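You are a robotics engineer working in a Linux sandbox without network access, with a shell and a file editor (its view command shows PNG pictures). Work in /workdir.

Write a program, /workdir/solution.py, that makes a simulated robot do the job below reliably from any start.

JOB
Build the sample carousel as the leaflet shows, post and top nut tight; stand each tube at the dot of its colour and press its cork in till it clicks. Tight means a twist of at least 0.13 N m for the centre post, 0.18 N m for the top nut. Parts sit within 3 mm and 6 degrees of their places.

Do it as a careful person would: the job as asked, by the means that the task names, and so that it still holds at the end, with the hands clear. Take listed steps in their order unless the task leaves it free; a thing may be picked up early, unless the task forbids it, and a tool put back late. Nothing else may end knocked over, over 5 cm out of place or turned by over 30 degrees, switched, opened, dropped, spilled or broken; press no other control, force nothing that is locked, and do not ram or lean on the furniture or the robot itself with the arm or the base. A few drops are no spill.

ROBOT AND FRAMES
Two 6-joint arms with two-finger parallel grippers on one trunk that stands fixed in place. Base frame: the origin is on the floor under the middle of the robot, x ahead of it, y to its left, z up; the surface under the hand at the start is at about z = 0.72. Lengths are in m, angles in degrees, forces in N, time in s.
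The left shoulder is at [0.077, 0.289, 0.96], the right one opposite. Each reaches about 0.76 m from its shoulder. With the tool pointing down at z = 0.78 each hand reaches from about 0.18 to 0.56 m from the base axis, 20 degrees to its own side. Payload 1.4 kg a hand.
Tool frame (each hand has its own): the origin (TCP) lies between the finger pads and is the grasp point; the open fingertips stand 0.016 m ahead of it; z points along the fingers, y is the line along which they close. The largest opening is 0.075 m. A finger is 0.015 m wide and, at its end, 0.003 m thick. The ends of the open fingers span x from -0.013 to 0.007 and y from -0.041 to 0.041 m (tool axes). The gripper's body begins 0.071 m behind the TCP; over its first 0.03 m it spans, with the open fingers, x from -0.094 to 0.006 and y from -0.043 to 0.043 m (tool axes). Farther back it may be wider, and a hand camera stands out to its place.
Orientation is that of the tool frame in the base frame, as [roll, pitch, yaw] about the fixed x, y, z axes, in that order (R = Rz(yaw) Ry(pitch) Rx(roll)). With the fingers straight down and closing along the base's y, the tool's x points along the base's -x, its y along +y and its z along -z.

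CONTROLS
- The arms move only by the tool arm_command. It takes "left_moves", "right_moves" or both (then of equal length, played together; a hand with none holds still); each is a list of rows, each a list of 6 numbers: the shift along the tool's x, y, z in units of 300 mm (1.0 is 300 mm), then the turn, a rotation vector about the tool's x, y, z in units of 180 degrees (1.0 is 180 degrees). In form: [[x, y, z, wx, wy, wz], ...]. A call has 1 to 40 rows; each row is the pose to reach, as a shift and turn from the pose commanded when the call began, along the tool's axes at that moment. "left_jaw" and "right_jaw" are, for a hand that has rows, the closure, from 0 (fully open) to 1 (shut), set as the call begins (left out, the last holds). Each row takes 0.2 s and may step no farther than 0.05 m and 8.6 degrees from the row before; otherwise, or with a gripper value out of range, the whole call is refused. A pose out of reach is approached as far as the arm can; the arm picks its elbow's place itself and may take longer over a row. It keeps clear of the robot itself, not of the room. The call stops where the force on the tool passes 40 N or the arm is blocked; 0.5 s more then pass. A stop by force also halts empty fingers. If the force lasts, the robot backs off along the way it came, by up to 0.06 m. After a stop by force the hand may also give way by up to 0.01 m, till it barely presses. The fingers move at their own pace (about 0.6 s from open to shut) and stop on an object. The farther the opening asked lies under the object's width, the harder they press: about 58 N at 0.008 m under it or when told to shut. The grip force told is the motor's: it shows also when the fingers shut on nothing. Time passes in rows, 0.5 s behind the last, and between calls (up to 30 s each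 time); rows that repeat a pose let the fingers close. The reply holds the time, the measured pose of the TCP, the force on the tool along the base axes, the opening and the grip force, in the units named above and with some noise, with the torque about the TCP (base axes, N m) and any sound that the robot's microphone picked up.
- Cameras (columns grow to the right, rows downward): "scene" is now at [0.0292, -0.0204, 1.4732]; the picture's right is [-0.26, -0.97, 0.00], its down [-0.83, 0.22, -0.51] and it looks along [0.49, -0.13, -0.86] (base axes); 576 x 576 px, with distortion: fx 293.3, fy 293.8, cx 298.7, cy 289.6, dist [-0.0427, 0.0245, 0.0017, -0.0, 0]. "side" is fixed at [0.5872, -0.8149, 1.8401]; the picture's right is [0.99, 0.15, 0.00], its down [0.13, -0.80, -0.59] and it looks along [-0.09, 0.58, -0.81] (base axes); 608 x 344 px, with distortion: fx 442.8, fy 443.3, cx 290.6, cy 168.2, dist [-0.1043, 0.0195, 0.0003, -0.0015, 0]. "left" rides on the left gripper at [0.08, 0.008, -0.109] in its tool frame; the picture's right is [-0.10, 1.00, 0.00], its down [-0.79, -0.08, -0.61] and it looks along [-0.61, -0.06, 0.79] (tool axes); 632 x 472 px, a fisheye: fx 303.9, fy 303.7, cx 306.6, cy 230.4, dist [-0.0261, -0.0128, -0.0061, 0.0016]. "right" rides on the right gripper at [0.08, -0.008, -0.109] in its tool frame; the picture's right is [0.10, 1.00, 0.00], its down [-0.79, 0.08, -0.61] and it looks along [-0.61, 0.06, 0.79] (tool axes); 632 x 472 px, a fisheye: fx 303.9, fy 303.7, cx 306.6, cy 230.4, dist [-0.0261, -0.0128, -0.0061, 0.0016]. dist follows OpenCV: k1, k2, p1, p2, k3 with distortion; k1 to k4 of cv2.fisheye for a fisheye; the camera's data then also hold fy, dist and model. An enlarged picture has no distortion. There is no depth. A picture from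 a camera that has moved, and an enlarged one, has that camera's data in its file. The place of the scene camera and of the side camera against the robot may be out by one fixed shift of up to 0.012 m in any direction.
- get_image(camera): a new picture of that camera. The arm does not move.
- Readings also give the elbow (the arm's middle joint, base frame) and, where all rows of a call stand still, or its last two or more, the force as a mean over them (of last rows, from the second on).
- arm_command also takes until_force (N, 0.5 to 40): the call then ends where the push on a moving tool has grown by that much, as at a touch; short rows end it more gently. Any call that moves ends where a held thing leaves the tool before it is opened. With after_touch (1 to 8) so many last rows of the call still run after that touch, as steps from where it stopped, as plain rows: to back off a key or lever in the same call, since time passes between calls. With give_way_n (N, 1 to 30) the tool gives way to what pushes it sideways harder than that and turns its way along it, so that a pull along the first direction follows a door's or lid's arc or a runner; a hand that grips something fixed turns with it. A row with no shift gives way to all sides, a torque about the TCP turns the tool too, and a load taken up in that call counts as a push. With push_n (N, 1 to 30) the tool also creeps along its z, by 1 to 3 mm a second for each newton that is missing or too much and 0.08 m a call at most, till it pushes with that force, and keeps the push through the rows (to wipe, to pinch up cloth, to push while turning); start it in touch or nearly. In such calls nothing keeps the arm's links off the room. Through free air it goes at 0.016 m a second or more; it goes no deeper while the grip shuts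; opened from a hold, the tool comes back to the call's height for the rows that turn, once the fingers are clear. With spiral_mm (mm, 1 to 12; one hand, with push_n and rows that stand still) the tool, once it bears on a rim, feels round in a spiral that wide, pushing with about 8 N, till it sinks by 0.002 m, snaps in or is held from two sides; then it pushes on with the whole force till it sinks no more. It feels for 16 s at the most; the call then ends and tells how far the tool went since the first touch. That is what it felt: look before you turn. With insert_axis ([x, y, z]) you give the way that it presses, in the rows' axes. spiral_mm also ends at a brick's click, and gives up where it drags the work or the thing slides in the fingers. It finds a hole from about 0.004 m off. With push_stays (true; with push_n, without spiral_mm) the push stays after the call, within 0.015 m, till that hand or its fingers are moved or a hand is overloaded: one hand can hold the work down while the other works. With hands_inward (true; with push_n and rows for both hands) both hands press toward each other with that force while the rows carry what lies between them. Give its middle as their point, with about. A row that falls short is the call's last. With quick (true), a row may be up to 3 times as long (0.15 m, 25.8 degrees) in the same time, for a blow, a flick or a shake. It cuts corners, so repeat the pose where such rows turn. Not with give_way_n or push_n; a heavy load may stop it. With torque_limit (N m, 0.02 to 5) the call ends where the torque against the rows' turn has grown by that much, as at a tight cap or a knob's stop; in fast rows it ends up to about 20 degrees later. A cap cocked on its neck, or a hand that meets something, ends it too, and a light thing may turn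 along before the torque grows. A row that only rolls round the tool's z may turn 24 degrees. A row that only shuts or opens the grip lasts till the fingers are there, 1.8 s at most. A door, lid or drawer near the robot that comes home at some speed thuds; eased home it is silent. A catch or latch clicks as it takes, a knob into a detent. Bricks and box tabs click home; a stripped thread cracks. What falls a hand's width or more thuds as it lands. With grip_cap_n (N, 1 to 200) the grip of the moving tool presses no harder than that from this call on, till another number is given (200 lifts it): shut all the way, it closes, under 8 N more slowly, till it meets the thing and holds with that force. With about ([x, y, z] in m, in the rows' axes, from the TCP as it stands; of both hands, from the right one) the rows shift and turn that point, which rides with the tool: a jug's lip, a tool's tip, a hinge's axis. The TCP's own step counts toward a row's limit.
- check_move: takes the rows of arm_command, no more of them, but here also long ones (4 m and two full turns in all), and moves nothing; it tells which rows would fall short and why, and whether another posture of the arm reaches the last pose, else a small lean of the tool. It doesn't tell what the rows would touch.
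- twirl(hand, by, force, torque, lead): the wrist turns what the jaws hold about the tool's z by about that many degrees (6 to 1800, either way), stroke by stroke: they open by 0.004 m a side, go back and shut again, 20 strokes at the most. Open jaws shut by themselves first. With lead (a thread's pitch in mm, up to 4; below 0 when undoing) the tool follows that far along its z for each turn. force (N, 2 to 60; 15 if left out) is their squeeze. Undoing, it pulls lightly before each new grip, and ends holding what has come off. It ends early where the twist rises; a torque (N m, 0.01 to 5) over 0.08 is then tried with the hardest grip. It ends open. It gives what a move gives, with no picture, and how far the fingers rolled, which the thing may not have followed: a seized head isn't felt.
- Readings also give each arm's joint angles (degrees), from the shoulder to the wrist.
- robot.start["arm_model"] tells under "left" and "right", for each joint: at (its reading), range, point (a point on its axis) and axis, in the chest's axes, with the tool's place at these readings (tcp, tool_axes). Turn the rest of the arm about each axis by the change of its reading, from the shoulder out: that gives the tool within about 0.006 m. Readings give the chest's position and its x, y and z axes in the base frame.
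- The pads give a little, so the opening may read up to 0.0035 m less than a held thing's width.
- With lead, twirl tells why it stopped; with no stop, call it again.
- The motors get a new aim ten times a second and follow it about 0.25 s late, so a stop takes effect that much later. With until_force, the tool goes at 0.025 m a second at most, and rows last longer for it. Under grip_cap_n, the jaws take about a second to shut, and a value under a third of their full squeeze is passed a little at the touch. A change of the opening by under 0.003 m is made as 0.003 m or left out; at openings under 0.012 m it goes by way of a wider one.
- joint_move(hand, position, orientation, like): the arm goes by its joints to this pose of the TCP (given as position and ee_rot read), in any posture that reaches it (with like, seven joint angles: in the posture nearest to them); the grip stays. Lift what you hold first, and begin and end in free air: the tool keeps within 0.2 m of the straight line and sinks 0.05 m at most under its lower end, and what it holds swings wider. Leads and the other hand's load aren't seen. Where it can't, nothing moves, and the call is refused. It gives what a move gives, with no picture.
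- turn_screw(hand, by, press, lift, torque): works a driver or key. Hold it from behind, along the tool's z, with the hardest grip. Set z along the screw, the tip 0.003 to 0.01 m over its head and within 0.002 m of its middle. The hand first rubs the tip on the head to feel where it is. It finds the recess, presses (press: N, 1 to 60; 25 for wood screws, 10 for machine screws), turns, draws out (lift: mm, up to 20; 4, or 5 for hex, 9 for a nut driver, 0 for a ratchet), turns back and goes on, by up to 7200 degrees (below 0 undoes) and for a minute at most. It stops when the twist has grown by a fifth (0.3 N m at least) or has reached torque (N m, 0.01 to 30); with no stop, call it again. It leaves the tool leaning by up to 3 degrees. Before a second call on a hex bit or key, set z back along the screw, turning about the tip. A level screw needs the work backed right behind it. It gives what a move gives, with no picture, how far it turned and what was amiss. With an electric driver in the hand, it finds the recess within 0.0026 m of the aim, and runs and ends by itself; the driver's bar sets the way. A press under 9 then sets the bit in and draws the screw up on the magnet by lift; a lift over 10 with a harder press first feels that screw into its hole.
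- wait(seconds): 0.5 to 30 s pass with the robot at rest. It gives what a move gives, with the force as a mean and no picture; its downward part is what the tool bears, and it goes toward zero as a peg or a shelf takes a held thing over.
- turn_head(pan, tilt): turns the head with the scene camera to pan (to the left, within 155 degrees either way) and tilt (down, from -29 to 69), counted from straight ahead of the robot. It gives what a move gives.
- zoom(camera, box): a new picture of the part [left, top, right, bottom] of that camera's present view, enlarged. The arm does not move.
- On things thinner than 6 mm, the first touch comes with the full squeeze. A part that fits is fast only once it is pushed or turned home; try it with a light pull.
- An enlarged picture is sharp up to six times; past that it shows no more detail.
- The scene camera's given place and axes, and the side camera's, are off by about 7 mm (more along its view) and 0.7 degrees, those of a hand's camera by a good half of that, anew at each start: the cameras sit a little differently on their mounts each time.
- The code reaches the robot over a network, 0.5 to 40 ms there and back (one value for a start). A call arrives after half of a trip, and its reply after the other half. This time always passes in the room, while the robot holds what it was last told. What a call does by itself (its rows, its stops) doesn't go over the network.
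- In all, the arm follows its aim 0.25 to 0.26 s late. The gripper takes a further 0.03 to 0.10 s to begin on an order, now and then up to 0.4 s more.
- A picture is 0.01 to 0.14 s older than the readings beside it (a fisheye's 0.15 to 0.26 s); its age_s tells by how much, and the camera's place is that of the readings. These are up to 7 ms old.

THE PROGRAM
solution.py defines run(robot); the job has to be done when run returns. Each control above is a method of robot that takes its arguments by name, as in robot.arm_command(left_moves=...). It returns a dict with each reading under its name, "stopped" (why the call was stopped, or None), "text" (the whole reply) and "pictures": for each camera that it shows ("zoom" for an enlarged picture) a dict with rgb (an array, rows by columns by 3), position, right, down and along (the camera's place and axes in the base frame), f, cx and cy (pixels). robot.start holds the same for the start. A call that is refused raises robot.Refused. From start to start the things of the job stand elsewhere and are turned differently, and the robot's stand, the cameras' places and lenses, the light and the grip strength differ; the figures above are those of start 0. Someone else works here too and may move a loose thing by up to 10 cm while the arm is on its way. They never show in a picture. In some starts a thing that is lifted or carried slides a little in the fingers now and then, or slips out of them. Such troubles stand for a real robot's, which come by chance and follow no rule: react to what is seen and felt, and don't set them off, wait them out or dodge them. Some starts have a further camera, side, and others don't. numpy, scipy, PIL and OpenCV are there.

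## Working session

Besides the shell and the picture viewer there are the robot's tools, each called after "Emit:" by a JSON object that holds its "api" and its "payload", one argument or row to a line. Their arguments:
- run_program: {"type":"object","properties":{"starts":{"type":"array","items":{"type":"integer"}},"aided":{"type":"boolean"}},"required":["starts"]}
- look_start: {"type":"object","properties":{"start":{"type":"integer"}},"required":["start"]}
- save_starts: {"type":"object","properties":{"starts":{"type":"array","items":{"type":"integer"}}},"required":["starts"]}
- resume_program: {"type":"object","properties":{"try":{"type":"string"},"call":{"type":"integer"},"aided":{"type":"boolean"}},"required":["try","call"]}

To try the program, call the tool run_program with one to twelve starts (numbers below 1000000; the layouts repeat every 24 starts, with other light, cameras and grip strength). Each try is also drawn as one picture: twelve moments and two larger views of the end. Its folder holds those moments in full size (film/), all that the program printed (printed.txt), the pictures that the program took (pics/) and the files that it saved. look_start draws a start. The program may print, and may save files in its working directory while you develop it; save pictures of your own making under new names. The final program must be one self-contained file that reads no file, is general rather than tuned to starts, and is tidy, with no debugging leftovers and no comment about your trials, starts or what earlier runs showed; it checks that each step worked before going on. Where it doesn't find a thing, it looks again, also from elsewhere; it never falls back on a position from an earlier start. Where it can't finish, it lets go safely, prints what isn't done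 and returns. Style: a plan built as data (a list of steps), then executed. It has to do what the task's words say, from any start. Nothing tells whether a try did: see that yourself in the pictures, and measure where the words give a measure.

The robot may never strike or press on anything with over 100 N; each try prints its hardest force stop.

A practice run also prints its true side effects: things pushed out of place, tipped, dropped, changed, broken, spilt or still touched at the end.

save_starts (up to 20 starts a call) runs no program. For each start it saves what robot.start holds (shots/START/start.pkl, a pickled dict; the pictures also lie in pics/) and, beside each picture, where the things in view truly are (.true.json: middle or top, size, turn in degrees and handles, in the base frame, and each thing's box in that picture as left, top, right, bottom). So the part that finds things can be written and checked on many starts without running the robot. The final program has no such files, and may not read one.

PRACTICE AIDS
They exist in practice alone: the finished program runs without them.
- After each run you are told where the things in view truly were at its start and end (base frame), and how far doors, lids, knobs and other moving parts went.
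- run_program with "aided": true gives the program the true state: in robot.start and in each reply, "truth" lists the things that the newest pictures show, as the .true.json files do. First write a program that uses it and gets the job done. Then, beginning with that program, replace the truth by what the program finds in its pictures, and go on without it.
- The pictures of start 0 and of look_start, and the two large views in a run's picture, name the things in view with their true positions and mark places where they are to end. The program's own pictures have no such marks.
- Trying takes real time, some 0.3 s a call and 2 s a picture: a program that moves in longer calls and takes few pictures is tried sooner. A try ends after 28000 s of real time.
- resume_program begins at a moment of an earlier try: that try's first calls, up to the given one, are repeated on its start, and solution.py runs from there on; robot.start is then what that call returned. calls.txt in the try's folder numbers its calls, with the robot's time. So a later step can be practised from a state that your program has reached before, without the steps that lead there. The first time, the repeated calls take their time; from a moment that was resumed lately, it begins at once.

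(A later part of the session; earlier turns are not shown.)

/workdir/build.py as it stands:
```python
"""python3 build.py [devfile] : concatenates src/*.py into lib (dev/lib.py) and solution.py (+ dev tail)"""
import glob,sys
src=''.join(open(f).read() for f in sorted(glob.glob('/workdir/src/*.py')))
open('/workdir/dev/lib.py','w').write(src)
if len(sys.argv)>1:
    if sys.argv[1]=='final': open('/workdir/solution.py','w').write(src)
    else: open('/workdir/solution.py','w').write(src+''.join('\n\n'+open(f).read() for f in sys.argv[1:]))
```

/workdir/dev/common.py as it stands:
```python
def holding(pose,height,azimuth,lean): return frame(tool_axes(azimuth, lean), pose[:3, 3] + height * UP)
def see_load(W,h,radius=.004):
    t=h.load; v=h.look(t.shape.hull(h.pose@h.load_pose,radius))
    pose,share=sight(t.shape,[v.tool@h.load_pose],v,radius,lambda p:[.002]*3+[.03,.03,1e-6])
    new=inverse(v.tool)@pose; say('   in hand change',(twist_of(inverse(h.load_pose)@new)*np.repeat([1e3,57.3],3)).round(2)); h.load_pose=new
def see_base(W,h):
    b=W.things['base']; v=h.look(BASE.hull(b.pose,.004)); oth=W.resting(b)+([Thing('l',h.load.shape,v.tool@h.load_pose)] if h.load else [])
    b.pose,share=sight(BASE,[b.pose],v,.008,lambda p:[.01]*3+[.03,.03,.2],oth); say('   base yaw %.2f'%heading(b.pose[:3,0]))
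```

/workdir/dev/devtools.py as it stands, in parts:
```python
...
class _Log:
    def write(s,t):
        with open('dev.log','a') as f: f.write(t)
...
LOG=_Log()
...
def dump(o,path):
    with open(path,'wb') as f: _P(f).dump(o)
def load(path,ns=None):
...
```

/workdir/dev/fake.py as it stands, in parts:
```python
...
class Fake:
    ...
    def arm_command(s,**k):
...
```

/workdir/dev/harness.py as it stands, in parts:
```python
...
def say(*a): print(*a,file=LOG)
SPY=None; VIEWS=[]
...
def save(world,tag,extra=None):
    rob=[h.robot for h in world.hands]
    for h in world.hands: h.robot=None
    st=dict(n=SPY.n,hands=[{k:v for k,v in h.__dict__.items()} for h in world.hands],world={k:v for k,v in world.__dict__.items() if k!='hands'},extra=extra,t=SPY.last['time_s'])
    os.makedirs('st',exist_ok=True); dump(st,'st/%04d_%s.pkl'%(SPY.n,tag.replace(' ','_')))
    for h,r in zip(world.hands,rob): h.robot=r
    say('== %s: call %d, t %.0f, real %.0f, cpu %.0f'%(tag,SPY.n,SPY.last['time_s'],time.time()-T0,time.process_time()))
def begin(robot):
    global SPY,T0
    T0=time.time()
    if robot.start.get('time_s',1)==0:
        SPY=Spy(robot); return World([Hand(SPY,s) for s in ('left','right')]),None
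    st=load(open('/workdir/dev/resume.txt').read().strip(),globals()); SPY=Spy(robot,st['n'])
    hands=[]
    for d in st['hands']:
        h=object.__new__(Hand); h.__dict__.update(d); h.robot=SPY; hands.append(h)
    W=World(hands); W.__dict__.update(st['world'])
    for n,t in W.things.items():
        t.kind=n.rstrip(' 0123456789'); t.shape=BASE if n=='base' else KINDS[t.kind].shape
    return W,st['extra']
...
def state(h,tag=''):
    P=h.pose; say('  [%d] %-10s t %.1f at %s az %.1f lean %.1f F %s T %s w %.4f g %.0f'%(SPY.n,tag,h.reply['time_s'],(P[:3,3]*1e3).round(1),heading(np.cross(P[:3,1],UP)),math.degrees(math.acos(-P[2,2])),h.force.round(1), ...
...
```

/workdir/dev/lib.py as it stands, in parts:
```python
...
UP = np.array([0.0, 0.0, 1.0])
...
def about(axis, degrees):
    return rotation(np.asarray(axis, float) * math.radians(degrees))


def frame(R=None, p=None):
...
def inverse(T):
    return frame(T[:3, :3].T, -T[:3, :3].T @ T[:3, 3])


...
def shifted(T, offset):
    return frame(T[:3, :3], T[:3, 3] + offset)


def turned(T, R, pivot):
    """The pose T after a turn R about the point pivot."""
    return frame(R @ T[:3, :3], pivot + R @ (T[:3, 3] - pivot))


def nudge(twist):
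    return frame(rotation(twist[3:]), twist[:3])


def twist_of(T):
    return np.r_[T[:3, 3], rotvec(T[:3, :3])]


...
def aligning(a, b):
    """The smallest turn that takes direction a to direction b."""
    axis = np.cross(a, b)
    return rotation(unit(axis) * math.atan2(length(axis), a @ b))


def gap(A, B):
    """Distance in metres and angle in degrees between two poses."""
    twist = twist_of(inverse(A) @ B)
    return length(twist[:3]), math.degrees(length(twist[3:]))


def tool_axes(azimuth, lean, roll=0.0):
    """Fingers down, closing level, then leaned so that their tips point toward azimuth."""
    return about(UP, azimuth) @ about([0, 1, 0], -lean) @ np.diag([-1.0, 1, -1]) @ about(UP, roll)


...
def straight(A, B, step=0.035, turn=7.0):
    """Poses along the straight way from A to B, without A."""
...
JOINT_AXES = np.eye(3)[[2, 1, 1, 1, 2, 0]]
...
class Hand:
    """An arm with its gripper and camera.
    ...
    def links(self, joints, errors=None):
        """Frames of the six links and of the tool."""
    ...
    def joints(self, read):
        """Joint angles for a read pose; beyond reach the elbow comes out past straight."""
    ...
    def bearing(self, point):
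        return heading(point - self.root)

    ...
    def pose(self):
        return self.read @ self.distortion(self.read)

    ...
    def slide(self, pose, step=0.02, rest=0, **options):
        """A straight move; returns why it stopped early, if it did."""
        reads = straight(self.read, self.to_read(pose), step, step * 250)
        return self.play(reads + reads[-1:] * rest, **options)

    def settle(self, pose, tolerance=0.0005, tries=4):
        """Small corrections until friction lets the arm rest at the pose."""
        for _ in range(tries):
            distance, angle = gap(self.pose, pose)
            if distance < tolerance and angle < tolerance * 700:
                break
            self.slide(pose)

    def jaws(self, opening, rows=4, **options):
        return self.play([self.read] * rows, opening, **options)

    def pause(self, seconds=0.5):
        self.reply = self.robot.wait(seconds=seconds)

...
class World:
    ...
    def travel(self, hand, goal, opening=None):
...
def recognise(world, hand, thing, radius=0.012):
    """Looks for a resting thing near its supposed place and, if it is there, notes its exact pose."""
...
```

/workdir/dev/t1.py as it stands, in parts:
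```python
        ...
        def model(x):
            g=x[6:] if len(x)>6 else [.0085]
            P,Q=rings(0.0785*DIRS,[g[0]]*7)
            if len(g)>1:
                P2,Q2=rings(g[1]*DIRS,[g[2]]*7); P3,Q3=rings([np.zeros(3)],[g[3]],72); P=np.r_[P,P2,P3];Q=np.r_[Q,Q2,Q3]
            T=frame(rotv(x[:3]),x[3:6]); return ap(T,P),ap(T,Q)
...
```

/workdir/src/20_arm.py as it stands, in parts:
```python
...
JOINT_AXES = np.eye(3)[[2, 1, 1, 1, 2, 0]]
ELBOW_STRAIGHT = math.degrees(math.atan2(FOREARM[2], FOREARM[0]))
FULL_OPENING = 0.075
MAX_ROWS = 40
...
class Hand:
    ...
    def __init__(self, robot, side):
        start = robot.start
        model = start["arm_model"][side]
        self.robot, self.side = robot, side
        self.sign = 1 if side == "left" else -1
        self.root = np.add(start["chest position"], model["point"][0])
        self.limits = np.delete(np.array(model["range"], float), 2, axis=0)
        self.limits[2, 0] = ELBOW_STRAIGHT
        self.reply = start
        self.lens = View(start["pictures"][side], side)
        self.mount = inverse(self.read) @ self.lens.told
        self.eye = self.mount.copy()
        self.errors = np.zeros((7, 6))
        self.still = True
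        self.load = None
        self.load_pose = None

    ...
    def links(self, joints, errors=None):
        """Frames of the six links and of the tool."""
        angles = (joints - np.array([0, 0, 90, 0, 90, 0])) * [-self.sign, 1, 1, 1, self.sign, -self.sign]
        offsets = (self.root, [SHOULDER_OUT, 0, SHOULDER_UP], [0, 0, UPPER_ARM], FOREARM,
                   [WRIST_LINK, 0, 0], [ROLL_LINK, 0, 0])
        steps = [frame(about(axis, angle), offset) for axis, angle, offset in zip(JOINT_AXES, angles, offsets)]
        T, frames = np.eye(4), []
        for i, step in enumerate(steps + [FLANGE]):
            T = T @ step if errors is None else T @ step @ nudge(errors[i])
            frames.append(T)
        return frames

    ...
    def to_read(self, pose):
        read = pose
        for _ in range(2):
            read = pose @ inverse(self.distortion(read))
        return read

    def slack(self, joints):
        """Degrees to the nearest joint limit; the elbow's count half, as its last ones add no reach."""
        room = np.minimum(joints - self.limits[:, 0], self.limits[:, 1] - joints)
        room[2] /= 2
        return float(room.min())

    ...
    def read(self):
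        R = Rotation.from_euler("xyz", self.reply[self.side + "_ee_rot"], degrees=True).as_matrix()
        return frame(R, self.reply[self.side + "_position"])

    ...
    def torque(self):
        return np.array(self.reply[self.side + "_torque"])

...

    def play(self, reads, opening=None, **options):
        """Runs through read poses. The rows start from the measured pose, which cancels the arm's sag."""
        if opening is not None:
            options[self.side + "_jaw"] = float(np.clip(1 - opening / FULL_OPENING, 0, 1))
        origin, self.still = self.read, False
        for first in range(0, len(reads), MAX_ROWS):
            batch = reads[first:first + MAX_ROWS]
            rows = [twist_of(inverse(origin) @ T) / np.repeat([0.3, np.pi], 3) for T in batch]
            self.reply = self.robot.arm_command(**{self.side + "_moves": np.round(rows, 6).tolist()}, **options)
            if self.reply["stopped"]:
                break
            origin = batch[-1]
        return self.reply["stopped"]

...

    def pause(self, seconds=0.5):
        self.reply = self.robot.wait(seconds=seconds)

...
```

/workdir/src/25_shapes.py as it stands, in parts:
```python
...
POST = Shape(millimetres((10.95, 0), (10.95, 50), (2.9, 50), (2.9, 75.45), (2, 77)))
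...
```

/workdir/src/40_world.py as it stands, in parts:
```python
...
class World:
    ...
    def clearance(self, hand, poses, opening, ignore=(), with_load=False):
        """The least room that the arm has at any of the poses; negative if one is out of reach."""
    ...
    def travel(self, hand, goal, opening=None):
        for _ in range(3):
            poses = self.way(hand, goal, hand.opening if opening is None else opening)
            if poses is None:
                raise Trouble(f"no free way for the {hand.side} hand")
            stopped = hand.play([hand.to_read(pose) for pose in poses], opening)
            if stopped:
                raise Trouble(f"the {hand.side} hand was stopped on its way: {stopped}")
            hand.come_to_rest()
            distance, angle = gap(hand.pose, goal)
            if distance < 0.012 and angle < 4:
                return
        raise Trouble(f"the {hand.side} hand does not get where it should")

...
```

Emit:
{"api": "resume_program", "payload": {
  "try": "013_start15",
  "call": 204
}}

```text
start 15: the program ran to its end; ended at 315 s after 52 calls; force stops 0; side effects: sc base is still touched; sc post is still touched; picture: runs/015_start15/film.png
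truly, at the start (base frame, m): carousel base middle [0.525, -0.05, 0.736], turned -90.0 degrees; tube disc middle [0.516, -0.366, 0.729], turned -75.0 degrees; mint tube middle [0.579, 0.155, 0.771], turned -95.0 degrees; chamomile tube middle [0.41, 0.116, 0.767], turned 153.0 degrees; hibiscus tube middle [0.584, 0.204, 0.771], turned -95.0 degrees; lavender tube middle [0.55, 0.378, 0.767], turned 152.0 degrees; marigold tube middle [0.523, 0.324, 0.767], turned 87.0 degrees; cornflower tube middle [0.575, 0.105, 0.771], turned -95.0 degrees; rose tube middle [0.521, 0.135, 0.771], turned -95.0 degrees; centre post middle [0.566, -0.207, 0.758], turned -77.0 degrees; top nut middle [0.504, -0.215, 0.737], turned -99.0 degrees; cork middle [0.447, 0.237, 0.733], turned -34.0 degrees; cork middle [0.448, 0.175, 0.733], turned -71.0 degrees; cork middle [0.397, 0.042, 0.733], turned -179.0 degrees; cork middle [0.384, -0.05, 0.733], turned -154.0 degrees; cork middle [0.353, -0.129, 0.733], turned -79.0 degrees
truly, at the end (base frame, m): carousel base middle [0.527, -0.05, 0.736], turned -89.0 degrees; tube disc middle [0.516, -0.366, 0.729], turned -75.0 degrees; mint tube middle [0.579, 0.155, 0.771], turned -95.0 degrees; chamomile tube middle [0.41, 0.116, 0.767], turned 153.0 degrees; hibiscus tube middle [0.584, 0.204, 0.771], turned -95.0 degrees; lavender tube middle [0.55, 0.378, 0.767], turned 152.0 degrees; marigold tube middle [0.523, 0.324, 0.767], turned 87.0 degrees; cornflower tube middle [0.575, 0.105, 0.771], turned -95.0 degrees; rose tube middle [0.521, 0.135, 0.771], turned -95.0 degrees; centre post middle [0.527, -0.05, 0.781], turned 24.0 degrees; top nut middle [0.504, -0.215, 0.737], turned -99.0 degrees; cork middle [0.447, 0.237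, 0.733], turned -34.0 degrees; cork middle [0.448, 0.175, 0.733], turned -71.0 degrees; cork middle [0.397, 0.042, 0.733], turned -179.0 degrees; cork middle [0.384, -0.05, 0.733], turned -154.0 degrees; cork middle [0.353, -0.129, 0.733], turned -79.0 degrees
```

```bash
cd /workdir; cut -c1-420 runs/015_start15/dev.log
```

```text
  [205] fit POST share 0.97 at [ 0.5135 -0.0448  0.7586] tilt [0.2 0.3]
   in hand change [-1.5  -0.43  1.89 -0.24  0.85 -0.  ]
  [206] fit POST share 0.96 at [ 0.5134 -0.0449  0.7587] tilt [0.2 0.3]
   in hand change [-0.09  0.01  0.1   0.01 -0.03 -0.  ]
  [207] fit POST share 0.96 at [ 0.5134 -0.0448  0.7586] tilt [0.2 0.4]
   in hand change [ 0.02 -0.   -0.04 -0.02  0.06 -0.  ]
   off [ 0.3  0.4 38.9]
  [208]            t 250.1 at [512.5 -43.6 789.4] az 69.7 lean 18.7 F [ 0.5  1.5 -1.7] T [-0.02  0.05  0.01] w 0.0213 g 28
   off [ 1.3  0.8 32.2]
  [209] spiral     t 268.4 at [511.6 -41.1 778.1] az 68.2 lean 24.6 F [-0.3 -0.2  5.6] T [0.05 0.41 0.05] w 0.0215 g 29
     TEXT right joints allow a turn about the tool's z of: [160.0, -80.0] | the right tool went since the first touch: [0.0004, 0.0003, -0.0011] ["right joints allow a turn about the tool's z of", 'the right tool went since the first touch']
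   off [-0.4 -4.7 21. ]
  [211] fit BASE share 0.84 at [ 0.5121 -0.0422  0.718 ] tilt [-0.1  0.1]
   base yaw -178.61
  [212] fit POST share 0.93 at [ 0.5118 -0.0423  0.7416] tilt [-0.4 -0.3]
   in hand change [-3.32  0.29  1.31  0.65  5.26 -0.  ]
   off [ 0.8 -0.8 24. ]
== seated: call 212, t 269, real 26, cpu 1
  [213] turn       t 271.3 at [511.2 -41.1 777.1] az 28.9 lean 25.4 F [-4.5 -4.   5.8] T [0.56 0.14 0.02] w 0.0216 g 30
     TEXT right joints allow a turn about the tool's z of: [120.0, -120.0] ["right joints allow a turn about the tool's z of"]
   off [ 0.7 -0.9 23.2]
  [214] turn       t 272.8 at [510.8 -41.2 777.3] az -11.2 lean 27.5 F [-3.2 -3.4  3.5] T [ 0.67 -0.01  0.1 ] w 0.0217 g 30
     TEXT right joints allow a turn about the tool's z of: [70.0, -160.0] ["right joints allow a turn about the tool's z of"]
   off [ 0.1 -0.1 23.4]
  [216] fit BASE share 0.81 at [ 0.5111 -0.0412  0.7181] tilt [-0.   0.6]
   base yaw -178.49
  [217] fit POST share 0.96 at [ 0.5108 -0.0407  0.7414] tilt [-0.3  0.7]
   in hand change [-1.56  0.3   0.13  0.46  2.92 -0.  ]
   off [ 0.5  0.3 23.6]
  [218] open       t 275.4 at [512.2 -40.5 778.5] az -11.4 lean 27.2 F [ 1.7  1.  -0.1] T [ 0.01 -0.01  0.01] w 0.0295 g 0
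  [219] back       t 277.9 at [501.4 -56.3 757.2] az 68.1 lean 23.6 F [-6.7 -3.   1.8] T [-0.02 -0.09 -0.05] w 0.0295 g 0
  [221] fit BASE share 0.80 at [ 0.5122 -0.0399  0.7194] tilt [-0.1 -0.4]
   base yaw -178.30
  [222] fit POST share 0.35 at [ 0.4986 -0.059   0.7227] tilt [1.5 4.6]
   in hand change [-1.4   0.78  1.06 -1.72  1.34  0.  ]
   off [14.7 17.7  4.1]
  [223] shut       t 280.9 at [502.7 -54.9 758.4] az 68.3 lean 24.0 F [-2.1 -1.6  0.1] T [ 0.   -0.13  0.03] w 0.0210 g 28
  [224] turn       t 282.4 at [494.1 -48.4 756.7] az 29.5 lean 23.8 F [-5.9 -3.2  4.8] T [0.15 0.03 0.04] w 0.0210 g 28
     TEXT right joints allow a turn about the tool's z of: [110.0, -120.0] ["right joints allow a turn about the tool's z of"]
   off [22.7  7.6  2.9]
  [225] turn       t 283.9 at [493.5 -39.9 755.6] az -9.3 lean 26.0 F [-7.4 -2.4  4.6] T [-0.06 -0.22  0.05] w 0.0210 g 28
     TEXT right joints allow a turn about the tool's z of: [70.0, -160.0] ["right joints allow a turn about the tool's z of"]
   off [20.4 -3.5  1.5]
  [227] fit BASE share 0.78 at [ 0.5112 -0.0421  0.7178] tilt [-0.   0.1]
   base yaw -178.83
  [228] fit POST share 0.40 at [ 0.489  -0.0378  0.7179] tilt [ 2.7 -0.5]
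   in hand change [-2.02 -2.21 -2.93 -0.65  0.14 -0.  ]
   off [22.1 -4.5  0.7]
  [229] open       t 286.6 at [497.2 -44.2 755.5] az -10.4 lean 26.9 F [-2.   0.2  2.1] T [0.   0.07 0.04] w 0.0300 g 1
  [230] back       t 289.2 at [510.3 -43.2 755.6] az 68.8 lean 26.1 F [-4.2 -1.2  2.6] T [ 0.06 -0.03 -0.06] w 0.0298 g 0
  [232] fit BASE share 0.78 at [ 0.511  -0.042   0.7186] tilt [-0.1 -0.1]
   base yaw -178.68
  [233] fit POST share 0.48 at [ 0.5097 -0.0452  0.7191] tilt [1.3 3.4]
   in hand change [ 3.09  0.08  1.45 -0.46  0.9   0.  ]
   off [1.9 2.4 1. ]
  [234] shut       t 292.1 at [509.5 -43.6 755.8] az 69.0 lean 25.8 F [1.2 0.9 2.6] T [-0.02 -0.06  0.05] w 0.0208 g 28
  [235] turn       t 293.6 at [507.  -41.8 754.5] az 29.5 lean 26.1 F [-0.2 -0.1  4.4] T [0.09 0.18 0.12] w 0.0208 g 28
     TEXT right joints allow a turn about the tool's z of: [110.0, -120.0] ["right joints allow a turn about the tool's z of"]
   off [ 5.7 -0.  -0.4]
  [236] turn       t 295.1 at [506.9 -41.1 754.4] az -10.6 lean 27.8 F [-3.4 -1.9  3.7] T [0.11 0.11 0.13] w 0.0210 g 29
     TEXT right joints allow a turn about the tool's z of: [70.0, -160.0] ["right joints allow a turn about the tool's z of"]
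   off [ 4.6 -1.6 -0.4]
  [238] fit BASE share 0.78 at [ 0.5094 -0.0409  0.7173] tilt [0.  0.2]
   base yaw -178.75
  [239] fit POST share 0.33 at [ 0.5032 -0.0391  0.7156] tilt [ 1.6 -0.1]
   in hand change [-3.12 -0.4  -2.37 -0.05 -0.32 -0.  ]
   off [ 6.2 -1.7 -1.3]
  [240] open       t 297.9 at [506.3 -43.6 754.8] az -10.6 lean 28.0 F [-2.6 -1.4  4.4] T [0.06 0.09 0.05] w 0.0300 g 0
  [241] back       t 300.4 at [517.3 -36.  755.4] az 69.0 lean 27.7 F [-2.6 -0.2  3.5] T [ 0.05  0.01 -0.05] w 0.0298 g 0
  [243] fit BASE share 0.76 at [ 0.5106 -0.0429  0.7178] tilt [-0. -0.]
   base yaw -178.75
  [244] fit POST share 0.46 at [ 0.5105 -0.0429  0.7179] tilt [0.4 1.4]
   in hand change [-4.64  3.48  1.5   1.14 -0.29 -0.  ]
   off [ 0.6 -0.8  0.8]
  [245] shut       t 303.6 at [514.5 -35.6 755.3] az 69.3 lean 27.6 F [2.1 1.7 4.1] T [-0.03  0.15  0.  ] w 0.0206 g 28
  [246] turn       t 305.1 at [516.7 -36.9 754.6] az 29.2 lean 28.9 F [3.2 0.7 4.9] T [0.19 0.17 0.1 ] w 0.0206 g 28
     TEXT right joints allow a turn about the tool's z of: [120.0, -120.0] ["right joints allow a turn about the tool's z of"]
   off [ 1.9 -6.5 -0.3]
  [247] turn       t 306.6 at [516.9 -42.  754.8] az -11.5 lean 31.3 F [ 0.4 -0.5  4.8] T [0.34 0.01 0.07] w 0.0206 g 28
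     TEXT right joints allow a turn about the tool's z of: [70.0, -160.0] ["right joints allow a turn about the tool's z of"]
   off [-1.8 -5.2 -0.5]
  [249] fit BASE share 0.77 at [ 0.5094 -0.0401  0.7171] tilt [0.1 0.2]
   base yaw -178.27
  [250] fit POST share 0.26 at [ 0.5102 -0.038   0.7146] tilt [-4.1  2.5]
   in hand change [-2.12 -1.32 -2.26  0.7  -2.3  -0.  ]
   off [-0.6 -1.8 -2.3]
  [251] open       t 309.4 at [516.3 -45.5 755.4] az -12.0 lean 31.6 F [1.1 0.1 5.7] T [ 0.06 -0.01 -0.01] w 0.0304 g 0
  [252] back       t 311.9 at [521.5 -32.1 754.9] az 69.3 lean 31.4 F [-2.3 -0.4  5.1] T [ 0.08  0.   -0.02] w 0.0304 g 0
  [254] fit BASE share 0.62 at [ 0.5116 -0.043   0.7168] tilt [-0.2 -0.3]
   base yaw -178.48
  [255] fit POST share 0.46 at [ 0.5126 -0.0405  0.7141] tilt [-2.1 -5.4]
   in hand change [-3.53  2.79 -0.43  0.96 -0.93  0.  ]
   off [-0.4 -3.2 -2.2]
  [256] shut       t 315.0 at [518.5 -31.9 755. ] az 69.5 lean 31.1 F [0.7 1.3 5.1] T [-0.05  0.05  0.04] w 0.0189 g 29
== turned: call 256, t 315, real 95, cpu 3
```

```bash
cd /workdir
cat > dev/exp.py <<'E'
def run(robot):
    W,_=begin(robot); D=[]; AIM={}
    _ac=SPY._r.arm_command
    def ac(**k):
        t0=SPY.last['time_s']; r=_ac(**k); SPY.n+=1; SPY.last=r
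        if 'right_moves' in k:
            AIM['r']=AIM['r']@nudge(np.array(k['right_moves'][-1])*np.repeat([.3,np.pi],3)); say('     rows %d took %.1f stopped %s'%(len(k['right_moves']),r['time_s']-t0,r['stopped'])) if abs(r['time_s']-t0-.5-.2*len(k['right_moves']))>.5 or r['stopped'] else 0
        return r
    SPY.arm_command=ac
    try:
        h=W.hands[1]; t=W.things['post']; b=W.things['base']; AIM['r']=h.read
        def rec(tag):
            h.pause(1.0); D.append((tag,AIM['r'].copy(),h.read,h.force,h.torque,h.reply['right_joint angles']))
        def go(A): h.reply=ac(right_moves=[(twist_of(inverse(AIM['r'])@T)/np.repeat([.3,np.pi],3)).tolist() for T in straight(AIM['r'],A,.01,4)])
        rec('start')
        for p,az,l in (((.3,-.2,.9),0,0),((.5,-.2,.9),30,30),((.66,-.25,.9),0,55),((.45,-.1,.88),90,10),((.4,-.3,.88),-70,15),((.35,-.1,.95),20,40)):
            W.travel(h,frame(tool_axes(az,l),p)); rec('free')
        lean=20; az=h.bearing(t.place)
        W.travel(h,shifted(holding(t.pose,.042,az,lean),.06*UP),.04); rec('free'); recognise(W,h,t); G=holding(t.pose,.042,az,lean)
        h.slide(shifted(G,.06*UP)); h.slide(G); h.settle(G); rec('free'); h.jaws(0,grip_cap_n=50); rec('grip')
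        h.load,h.load_pose=t,inverse(h.pose)@t.pose
        h.slide(shifted(h.pose,.06*UP)); rec('load'); see_load(W,h)
        az=h.bearing(b.place)+40
        def goal(z): 
            P=b.pose@frame(p=z*UP); R=aligning(tool_axes(az,lean)@h.load_pose[:3,2],P[:3,2])@tool_axes(az,lean)
            return frame(R,P[:3,3]-R@h.load_pose[:3,3])
        def off(): say('   off',((inverse(b.pose)@h.pose@h.load_pose)[:3,3]*1e3).round(1))
        W.travel(h,goal(.05)); rec('load'); see_load(W,h); see_base(W,h)
        h.slide(goal(.042),.003); off(); see_base(W,h); h.slide(goal(.036),.002); off(); rec('load'); save(W,'near')
        h.slide(goal(.02),.002); off(); rec('seat'); state(h); A0=AIM['r'].copy()
        for z in (8,16,0): go(shifted(A0,-z*1e-3*UP)); rec('down'); state(h,'down'); off()
        for d in np.eye(3)[:2]:
            for s in (4,-4,0): go(shifted(A0,s*1e-3*d)); rec('side'); state(h,'side')
        for d in np.eye(3)[:2]:
            for s in (4,-4,0): go(turned(A0,about(d,s),A0[:3,3])); rec('tilt'); state(h,'tilt')
        see_base(W,h); see_load(W,h); off()
    except Exception: traceback.print_exc(file=LOG); print('EXC')
    dump(D,'log.pkl')
E
echo /workdir/runs/010_start15/st/0173_seen.pkl > dev/resume.txt; python3 build.py dev/harness.py dev/common.py dev/exp.py
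```

```text
(no output)
```

Emit:
{"api": "resume_program", "payload": {
  "try": "010_start15",
  "call": 173
}}

```text
start 15: the program ran to its end; ended at 325 s after 81 calls; force stops 0; side effects: sc post is still touched; picture: runs/016_start15/film.png
truly, at the start (base frame, m): carousel base middle [0.525, -0.05, 0.736], turned -90.0 degrees; tube disc middle [0.516, -0.366, 0.729], turned -75.0 degrees; mint tube middle [0.579, 0.155, 0.771], turned -95.0 degrees; chamomile tube middle [0.41, 0.116, 0.767], turned 153.0 degrees; hibiscus tube middle [0.584, 0.204, 0.771], turned -95.0 degrees; lavender tube middle [0.55, 0.378, 0.767], turned 152.0 degrees; marigold tube middle [0.523, 0.324, 0.767], turned 87.0 degrees; cornflower tube middle [0.575, 0.105, 0.771], turned -95.0 degrees; rose tube middle [0.521, 0.135, 0.771], turned -95.0 degrees; centre post middle [0.566, -0.207, 0.758], turned -77.0 degrees; top nut middle [0.504, -0.215, 0.737], turned -99.0 degrees; cork middle [0.447, 0.237, 0.733], turned -34.0 degrees; cork middle [0.448, 0.175, 0.733], turned -71.0 degrees; cork middle [0.397, 0.042, 0.733], turned -179.0 degrees; cork middle [0.384, -0.05, 0.733], turned -154.0 degrees; cork middle [0.353, -0.129, 0.733], turned -79.0 degrees
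truly, at the end (base frame, m): carousel base middle [0.529, -0.048, 0.736], turned -90.0 degrees; tube disc middle [0.516, -0.366, 0.729], turned -75.0 degrees; mint tube middle [0.579, 0.155, 0.771], turned -95.0 degrees; chamomile tube middle [0.41, 0.116, 0.767], turned 153.0 degrees; hibiscus tube middle [0.584, 0.204, 0.771], turned -95.0 degrees; lavender tube middle [0.55, 0.378, 0.767], turned 152.0 degrees; marigold tube middle [0.523, 0.324, 0.767], turned 87.0 degrees; cornflower tube middle [0.575, 0.105, 0.771], turned -95.0 degrees; rose tube middle [0.521, 0.135, 0.771], turned -95.0 degrees; centre post middle [0.529, -0.048, 0.782], turned -13.0 degrees; top nut middle [0.504, -0.215, 0.737], turned -99.0 degrees; cork middle [0.447, 0.237, 0.733], turned -34.0 degrees; cork middle [0.448, 0.175, 0.733], turned -71.0 degrees; cork middle [0.397, 0.042, 0.733], turned -179.0 degrees; cork middle [0.384, -0.05, 0.733], turned -154.0 degrees; cork middle [0.353, -0.129, 0.733], turned -79.0 degrees
```

```bash
cd /workdir; cut -c1-150 runs/016_start15/dev.log; cat > dev/t20.py <<'E'
from devtools import *; from lib import *; from fake import Fake
h=Hand(Fake(15),'right'); D=load('/workdir/runs/016_start15/log.pkl')
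def jac(h,q):
    L=h.links(q); p=L[-1][:3,3]; sg=[-h.sign,1,1,1,h.sign,-h.sign]
    ax=[T[:3,:3]@a*s for T,a,s in zip(L,JOINT_AXES,sg)]
    return np.array([np.r_[np.cross(a,p-T[:3,3]),a] for a,T in zip(ax,L)]).T
X=[];Y=[]
for tag,A,R,F,T,J in D:
    q=h.joints(R); dq=h.joints(A)-q; tau=-jac(h,q).T@np.r_[F,T]; X.append(dq);Y.append(tau)
    print('%-6s'%tag,dq.round(1),tau.round(2),((A-R)[:3,3]*1e3).round(0))
E
cd dev; python3 t20.py
```

```text
  [196] fit POST share 0.99 at [ 0.5569 -0.1981  0.7183] tilt [-0.3  0.1]
     rows 4 took 1.9 stopped None
  [209] fit POST share 0.95 at [ 0.5514 -0.1981  0.7692] tilt [1.2 0.4]
   in hand change [-0.64  0.41  0.77 -0.13  0.04  0.  ]
  [213] fit POST share 0.97 at [ 0.5158 -0.0438  0.7752] tilt [-0.6  0.1]
   in hand change [-0.13 -0.06  0.07  0.06 -0.16  0.  ]
  [214] fit BASE share 0.88 at [ 0.5124 -0.0421  0.72  ] tilt [-0.2 -0.1]
   base yaw -178.60
   off [-0.4  1.3 40.9]
  [217] fit BASE share 0.86 at [ 0.5121 -0.0415  0.72  ] tilt [-0.2 -0.2]
   base yaw -178.54
   off [ 0.9  0.4 33.4]
== near: call 219, t 286, real 107, cpu 1
   off [-0.3 -1.1 31.2]
  [221]            t 289.6 at [512.7 -40.4 791.9] az 69.9 lean 20.0 F [-1.9 -1.2  1.1] T [-0.04 -0.02  0.06] w 0.0210 g 47
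  [223] down       t 291.8 at [512.4 -40.4 784.2] az 69.9 lean 19.8 F [-0.1 -0.3  1.8] T [-0.01 -0.07 -0.03] w 0.0210 g 47
   off [ 0.3 -1.  23.5]
  [225] down       t 294.0 at [512.2 -40.5 783.6] az 69.8 lean 19.9 F [1.8 0.6 5.3] T [-0.15  0.2   0.  ] w 0.0210 g 47
   off [ 0.4 -1.  22.8]
  [227] down       t 296.4 at [512.4 -40.7 784.6] az 69.8 lean 19.9 F [-0.4 -0.4 -0.8] T [-0.03  0.01  0.  ] w 0.0210 g 47
   off [ 0.2 -0.7 23.9]
  [229] side       t 298.6 at [514.5 -41.2 785. ] az 69.8 lean 19.7 F [-3.7 -1.8 -0.9] T [ 0.08 -0.15 -0.01] w 0.0210 g 47
  [231] side       t 300.9 at [512.4 -39.7 785.4] az 69.8 lean 20.5 F [ 3.1  1.5 -0.6] T [-0.07  0.27 -0.01] w 0.0210 g 46
  [233] side       t 303.1 at [513.1 -40.1 784.5] az 69.8 lean 20.2 F [-2.9 -1.8 -1.2] T [ 0.13 -0.03 -0.02] w 0.0210 g 46
  [235] side       t 305.3 at [512.9 -39.2 784.8] az 69.8 lean 19.9 F [-3.5 -2.5 -0.8] T [ 0.12 -0.16 -0.02] w 0.0210 g 46
  [237] side       t 307.5 at [514.2 -41.9 784.9] az 69.8 lean 20.1 F [ 3.5  1.7 -0.5] T [-0.13  0.28  0.02] w 0.0210 g 47
  [239] side       t 309.7 at [513.3 -40.2 784.4] az 69.9 lean 20.1 F [-1.7 -1.1 -1.2] T [-0.02  0.13  0.  ] w 0.0210 g 47
  [241] tilt       t 312.1 at [514.6 -42.3 784.4] az 69.4 lean 22.7 F [ 1.2  1.4 -0.2] T [-0.33 -0.18 -0.07] w 0.0210 g 46
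  [243] tilt       t 314.6 at [515.1 -38.3 786.7] az 69.9 lean 17.6 F [-2.3 -1.6 -1. ] T [0.32 0.03 0.  ] w 0.0210 g 47
  [245] tilt       t 317.0 at [515.3 -40.3 784.5] az 69.7 lean 20.2 F [-1.6 -0.7 -1. ] T [-0.15  0.18  0.  ] w 0.0210 g 46
  [247] tilt       t 319.2 at [518.7 -39.1 787.9] az 69.8 lean 19.2 F [-3.2 -0.9 -1.3] T [-0.01 -0.25 -0.01] w 0.0210 g 46
  [249] tilt       t 321.6 at [512.9 -38.6 787.3] az 69.6 lean 22.3 F [3.  0.9 1.2] T [-0.01  0.48  0.01] w 0.0210 g 46
  [251] tilt       t 323.9 at [515.3 -39.  784.5] az 69.8 lean 20.7 F [-0.7 -0.6 -1.3] T [ 0.16 -0.17 -0.06] w 0.0210 g 46
  [253] fit BASE share 0.87 at [ 0.5157 -0.0395  0.7201] tilt [-0.1 -0.1]
   base yaw -178.32
  [254] fit POST share 0.97 at [ 0.5155 -0.0397  0.7437] tilt [-0.2 -0.4]
   in hand change [-0.47  0.08  0.14  0.14  0.72  0.  ]
   off [ 0.8 -0.5 23.7]
start  [ 0.1  0.  -0.1 -0.1  0.1  0.1] [-0.08  0.07  0.2   0.11  0.06 -0.02] [1. 0. 0.]
free   [-0.1  0.4 -1.   0.6  0.2  0.1] [-0.04 -0.07 -0.31 -0.23 -0.02  0.05] [ 3. -0.  2.]
free   [-0.5  0.6 -1.   0.5 -0.1 -0.3] [-0.13 -0.17 -0.53 -0.39  0.04 -0.05] [ 3. -3.  1.]
free   [-0.   0.2 -0.6  0.3  0.4  0. ] [-0.13  0.13 -0.15 -0.15  0.04  0.02] [ 2. -2.  1.]
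free   [-0.2 -0.2 -0.5  0.4  0.3 -0.3] [-0.02  0.13  0.49  0.43  0.02  0.07] [ 2. -2.  4.]
free   [-0.1 -0.2 -0.6  0.7  0.5  0.2] [-0.1   0.14  0.44  0.33  0.07 -0.02] [ 1. -2.  4.]
free   [-0.1 -0.2 -0.2  0.1 -0.1 -0.2] [ 0.06  0.07  0.32  0.21 -0.03  0.  ] [ 1. -0.  2.]
free   [-0.1  0.4 -1.   0.9  0.  -0.1] [-0.04 -0.32 -0.55 -0.4   0.01  0.01] [ 1. -1.  1.]
free   [-0.2  0.5 -1.4  0.9  0.2  0.1] [-0.07 -0.19 -0.33 -0.22  0.01  0.  ] [ 3. -1.  2.]
grip   [-0.2  0.4 -1.1  0.7  0.   0. ] [ 0.03  0.24  0.39  0.23  0.   -0.02] [ 2. -2.  1.]
load   [-0.2 -0.7 -1.1  0.4  0.2 -0. ] [-0.03 -1.04 -0.77 -0.26 -0.    0.  ] [ 6. -1. 11.]
load   [-0.2  0.3 -1.6  0.5  0.  -0.4] [-0.04 -0.7  -0.51 -0.18  0.02 -0.04] [6. 0. 5.]
load   [-0.2 -0.2 -1.5  0.5 -0.2 -0.1] [ 0.11 -0.66 -0.19  0.14 -0.09  0.08] [6. 2. 9.]
seat   [-0.2  0.7 -0.7 -1.1  0.   0.1] [ 0.01  0.18 -0.35 -0.49 -0.03  0.01] [ 6.  1. -2.]
down   [-0.2  0.4  0.  -1.8  0.1  0.1] [ 0.16  0.95  0.5   0.06 -0.06 -0.  ] [ 6.  1. -3.]
down   [-0.1  1.2  0.2 -2.7  0.2 -0. ] [ 0.18  2.8   1.81  0.39 -0.01  0.01] [  7.   1. -10.]
down   [-0.1  0.  -1.  -0.3  0.2  0. ] [ 0.07 -0.52 -0.42 -0.19 -0.06 -0.01] [6. 2. 5.]
side   [-0.2  0.3 -1.3 -0.6  0.1 -0.1] [-0.08 -1.01 -1.32 -0.86  0.01 -0.08] [8. 2. 4.]
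side   [-0.  -0.1 -0.6  0.3  0.1  0.1] [0.12 0.03 0.61 0.54 0.01 0.  ] [2. 1. 4.]
side   [-0.1  0.2 -1.4  0.3  0.2 -0.1] [ 0.12 -1.11 -1.28 -0.78  0.04 -0.11] [6. 1. 5.]
side   [ 0.1  0.3 -1.5 -0.1  0.2  0.2] [ 0.28 -0.96 -1.31 -0.86 -0.07 -0.08] [6. 4. 5.]
side   [-0.3 -0.4 -0.1 -0.3  0.  -0.2] [ 0.07  0.08  0.72  0.62 -0.02  0.05] [ 5. -1.  5.]
side   [-0.1  0.1 -1.2  0.2  0.1  0.1] [ 0.09 -1.07 -1.07 -0.67 -0.01 -0.09] [5. 1. 5.]
tilt   [-0.3 -0.2 -0.4 -0.7 -1.5 -0.1] [-0.27  0.22  0.49  0.41 -0.28  0.08] [4. 3. 5.]
tilt   [ 0.2  0.2 -1.   0.5  1.3 -0.1] [ 0.17 -0.89 -0.99 -0.6   0.22 -0.12] [ 3. -1.  3.]
tilt   [-0.1 -0.2 -0.6  0.1  0.   0. ] [-0.08 -1.04 -1.02 -0.68 -0.04 -0.09] [3. 1. 5.]
tilt   [-0.2  0.3 -0.9  0.9 -0.7  0.2] [-0.39 -1.01 -1.05 -0.61 -0.02 -0.03] [-0.  0.  2.]
tilt   [ 0.1 -0.1  0.  -1.1  1.2 -0.5] [ 0.35  0.72  0.9   0.37  0.1  -0.06] [ 6. -1.  2.]
tilt   [-0.1  0.  -1.2  0.7  0.4 -0.1] [ 0.15 -0.59 -0.41 -0.04 -0.   -0.03] [ 3. -0.  5.]
```

```bash
cd /workdir; python3 - <<'E'
p='src/20_arm.py'; s=open(p).read()
s=s.replace("ELBOW_STRAIGHT =","JOINT_STIFFNESS = np.array([80, 80, 80, 10, 10, 10])\nELBOW_STRAIGHT =",1)
s=s.replace('''        self.root = np.add''','''        self.senses = np.array([-self.sign, 1, 1, 1, self.sign, -self.sign])
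        self.root = np.add''')
s=s.replace("* [-self.sign, 1, 1, 1, self.sign, -self.sign]\n        offsets","* self.senses\n        offsets")
s=s.replace('''        self.still = True
''','''        self.aim, self.still = self.read, True
''')
s=s.replace('''    def slack(self''','''    def pressing(self, read, push):
        """The aim beyond a read pose at which the soft joints press straight down with push newtons."""
        joints = self.joints(read)
        links = self.links(joints)
        levers = np.array([np.cross(T[:3, :3] @ axis, links[-1][:3, 3] - T[:3, 3]) for T, axis in zip(links, JOINT_AXES)])
        bends = np.degrees(-push * levers[:, 2] * self.senses / JOINT_STIFFNESS)
        return read @ inverse(links[-1]) @ self.links(joints + bends)[-1]

    def slack(self''')
a=s.index('    def play('); b=s.index('    def pause(')
s=s[:a]+'''    def play(self, aims, opening=None, **options):
        """Runs on from the last aim through further ones; returns why it stopped early, if it did."""
        if opening is not None:
            options[self.side + "_jaw"] = float(np.clip(1 - opening / FULL_OPENING, 0, 1))
        self.still = False
        for first in range(0, len(aims), MAX_ROWS):
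            batch = aims[first:first + MAX_ROWS]
            rows = [twist_of(inverse(self.aim) @ T) / np.repeat([0.3, np.pi], 3) for T in batch]
            self.reply = self.robot.arm_command(**{self.side + "_moves": np.round(rows, 6).tolist()}, **options)
            self.aim = batch[-1]
            if self.reply["stopped"]:
                return self.reply["stopped"]

    def anchor(self):
        """In free air: counts the aim from where the tool is, which cancels the arm's sag."""
        self.aim = self.read

    def follow(self, poses, push=0.0, step=0.01, turn=7.0, **options):
        """Moves straight through the poses, pressing down with push newtons."""
        stops = [self.aim] + [self.pressing(self.to_read(pose), push) for pose in poses]
        return self.play([T for A, B in zip(stops, stops[1:]) for T in straight(A, B, step, turn)], **options)

    def slide(self, pose, step=0.01):
        """A straight move that starts in free air."""
        self.anchor()
        return self.follow([pose], step=step)

    def settle(self, pose, tolerance=0.0008, tries=3):
        """Small corrections until friction lets the arm rest at the pose."""
        for _ in range(tries):
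            distance, angle = gap(self.pose, pose)
            if distance < tolerance and angle < tolerance * 1000:
                break
            self.slide(pose)

    def jaws(self, opening, **options):
        return self.play([self.aim] * 3, opening, **options)

'''+s[b:]
open(p,'w').write(s)
p='src/40_world.py'; s=open(p).read()
s=s.replace("            stopped = hand.play([hand.to_read","            hand.anchor()\n            stopped = hand.play([hand.to_read")
open(p,'w').write(s)
p='dev/harness.py'; s=open(p).read()
s=s.replace("h.robot=SPY; hands.append(h)","h.robot=SPY; hands.append(h); h.senses=np.array([-h.sign,1,1,1,h.sign,-h.sign]); h.aim=d.get('aim',h.read)")
open(p,'w').write(s)
E
cat > dev/exp.py <<'E'
def run(robot):
    W,_=begin(robot)
    try:
        h=W.hands[1]; t=W.things['post']; b=W.things['base']; lean=20; az0=h.bearing(b.place)
        def goal(z,az): 
            P=b.pose@frame(p=z*UP); R=aligning(tool_axes(az,lean)@h.load_pose[:3,2],P[:3,2])@tool_axes(az,lean)
            return frame(R,P[:3,3]-R@h.load_pose[:3,3])
        def off(): return str(((inverse(b.pose)@h.pose@h.load_pose)[:3,3]*1e3).round(1))
        say([round(W.clearance(h,[goal(.02,az0+d)],.032,[t,b])*1e3) for d in range(-120,121,15)])
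        h.anchor(); h.follow([goal(.03,az0+40)],0,.002); state(h,off())
        h.follow([goal(.0235,az0+40)],5,.003); state(h,off())
        h.follow([goal(.0235,az0+40)],3,.003); state(h,off())
        h.follow([goal(.0235,az0+d) for d in range(35,-61,-5)],3); state(h,off())
        h.follow([goal(.0235,az0-60)],1.5); h.jaws(.032); state(h,'open'); h.load=None; t.pose=h.pose@h.load_pose
        for k in range(14):
            h.anchor(); z=(inverse(b.pose)@t.pose)[2,3]
            def G(d,dz=0): return holding(b.pose,z+.042+dz,az0+d,lean)
            h.follow([G(d) for d in range(-53,61,7)]+[G(60)]); see_base(W,h); recognise(W,h,t); rel=inverse(b.pose)@t.pose; say('   POST',(rel[:3,3]*1e3).round(1)); z=rel[2,3]
            h.settle(G(60)); h.anchor(); save(W,'stroke'); h.jaws(0,grip_cap_n=15); hit=False
            for d in (20,-20,-60):
                h.follow([G(a) for a in range(d+35,d-1,-5)],2); state(h,'turn'); hit|=abs(h.torque[2])>.12
            h.follow([G(-60)]); h.jaws(.032)
            if hit: break
        see_base(W,h); recognise(W,h,t); say('   POST',((inverse(b.pose)@t.pose)[:3,3]*1e3).round(1)); save(W,'snug')
    except Exception: traceback.print_exc(file=LOG); print('EXC')
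E
echo /workdir/runs/016_start15/st/0219_near.pkl > dev/resume.txt; python3 build.py dev/harness.py dev/common.py dev/exp.py
```

```text
(no output)
```

Emit:
{"api": "resume_program", "payload": {
  "try": "016_start15",
  "call": 219
}}

```text
start 15: the program ran to its end; ended at 479 s after 126 calls; force stops 0; side effects: none; picture: runs/017_start15/film.png
truly, at the start (base frame, m): carousel base middle [0.525, -0.05, 0.736], turned -90.0 degrees; tube disc middle [0.516, -0.366, 0.729], turned -75.0 degrees; mint tube middle [0.579, 0.155, 0.771], turned -95.0 degrees; chamomile tube middle [0.41, 0.116, 0.767], turned 153.0 degrees; hibiscus tube middle [0.584, 0.204, 0.771], turned -95.0 degrees; lavender tube middle [0.55, 0.378, 0.767], turned 152.0 degrees; marigold tube middle [0.523, 0.324, 0.767], turned 87.0 degrees; cornflower tube middle [0.575, 0.105, 0.771], turned -95.0 degrees; rose tube middle [0.521, 0.135, 0.771], turned -95.0 degrees; centre post middle [0.566, -0.207, 0.758], turned -77.0 degrees; top nut middle [0.504, -0.215, 0.737], turned -99.0 degrees; cork middle [0.447, 0.237, 0.733], turned -34.0 degrees; cork middle [0.448, 0.175, 0.733], turned -71.0 degrees; cork middle [0.397, 0.042, 0.733], turned -179.0 degrees; cork middle [0.384, -0.05, 0.733], turned -154.0 degrees; cork middle [0.353, -0.129, 0.733], turned -79.0 degrees
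truly, at the end (base frame, m): carousel base middle [0.524, -0.051, 0.736], turned -129.0 degrees; tube disc middle [0.516, -0.366, 0.729], turned -75.0 degrees; mint tube middle [0.579, 0.155, 0.771], turned -95.0 degrees; chamomile tube middle [0.41, 0.116, 0.767], turned 153.0 degrees; hibiscus tube middle [0.584, 0.204, 0.771], turned -95.0 degrees; lavender tube middle [0.55, 0.378, 0.767], turned 152.0 degrees; marigold tube middle [0.523, 0.324, 0.767], turned 87.0 degrees; cornflower tube middle [0.575, 0.105, 0.771], turned -95.0 degrees; rose tube middle [0.521, 0.135, 0.771], turned -95.0 degrees; centre post middle [0.524, -0.051, 0.779], turned -58.0 degrees; top nut middle [0.504, -0.215, 0.737], turned -99.0 degrees; cork middle [0.447, 0.237, 0.733], turned -34.0 degrees; cork middle [0.448, 0.175, 0.733], turned -71.0 degrees; cork middle [0.397, 0.042, 0.733], turned -179.0 degrees; cork middle [0.384, -0.05, 0.733], turned -154.0 degrees; cork middle [0.353, -0.129, 0.733], turned -79.0 degrees
```

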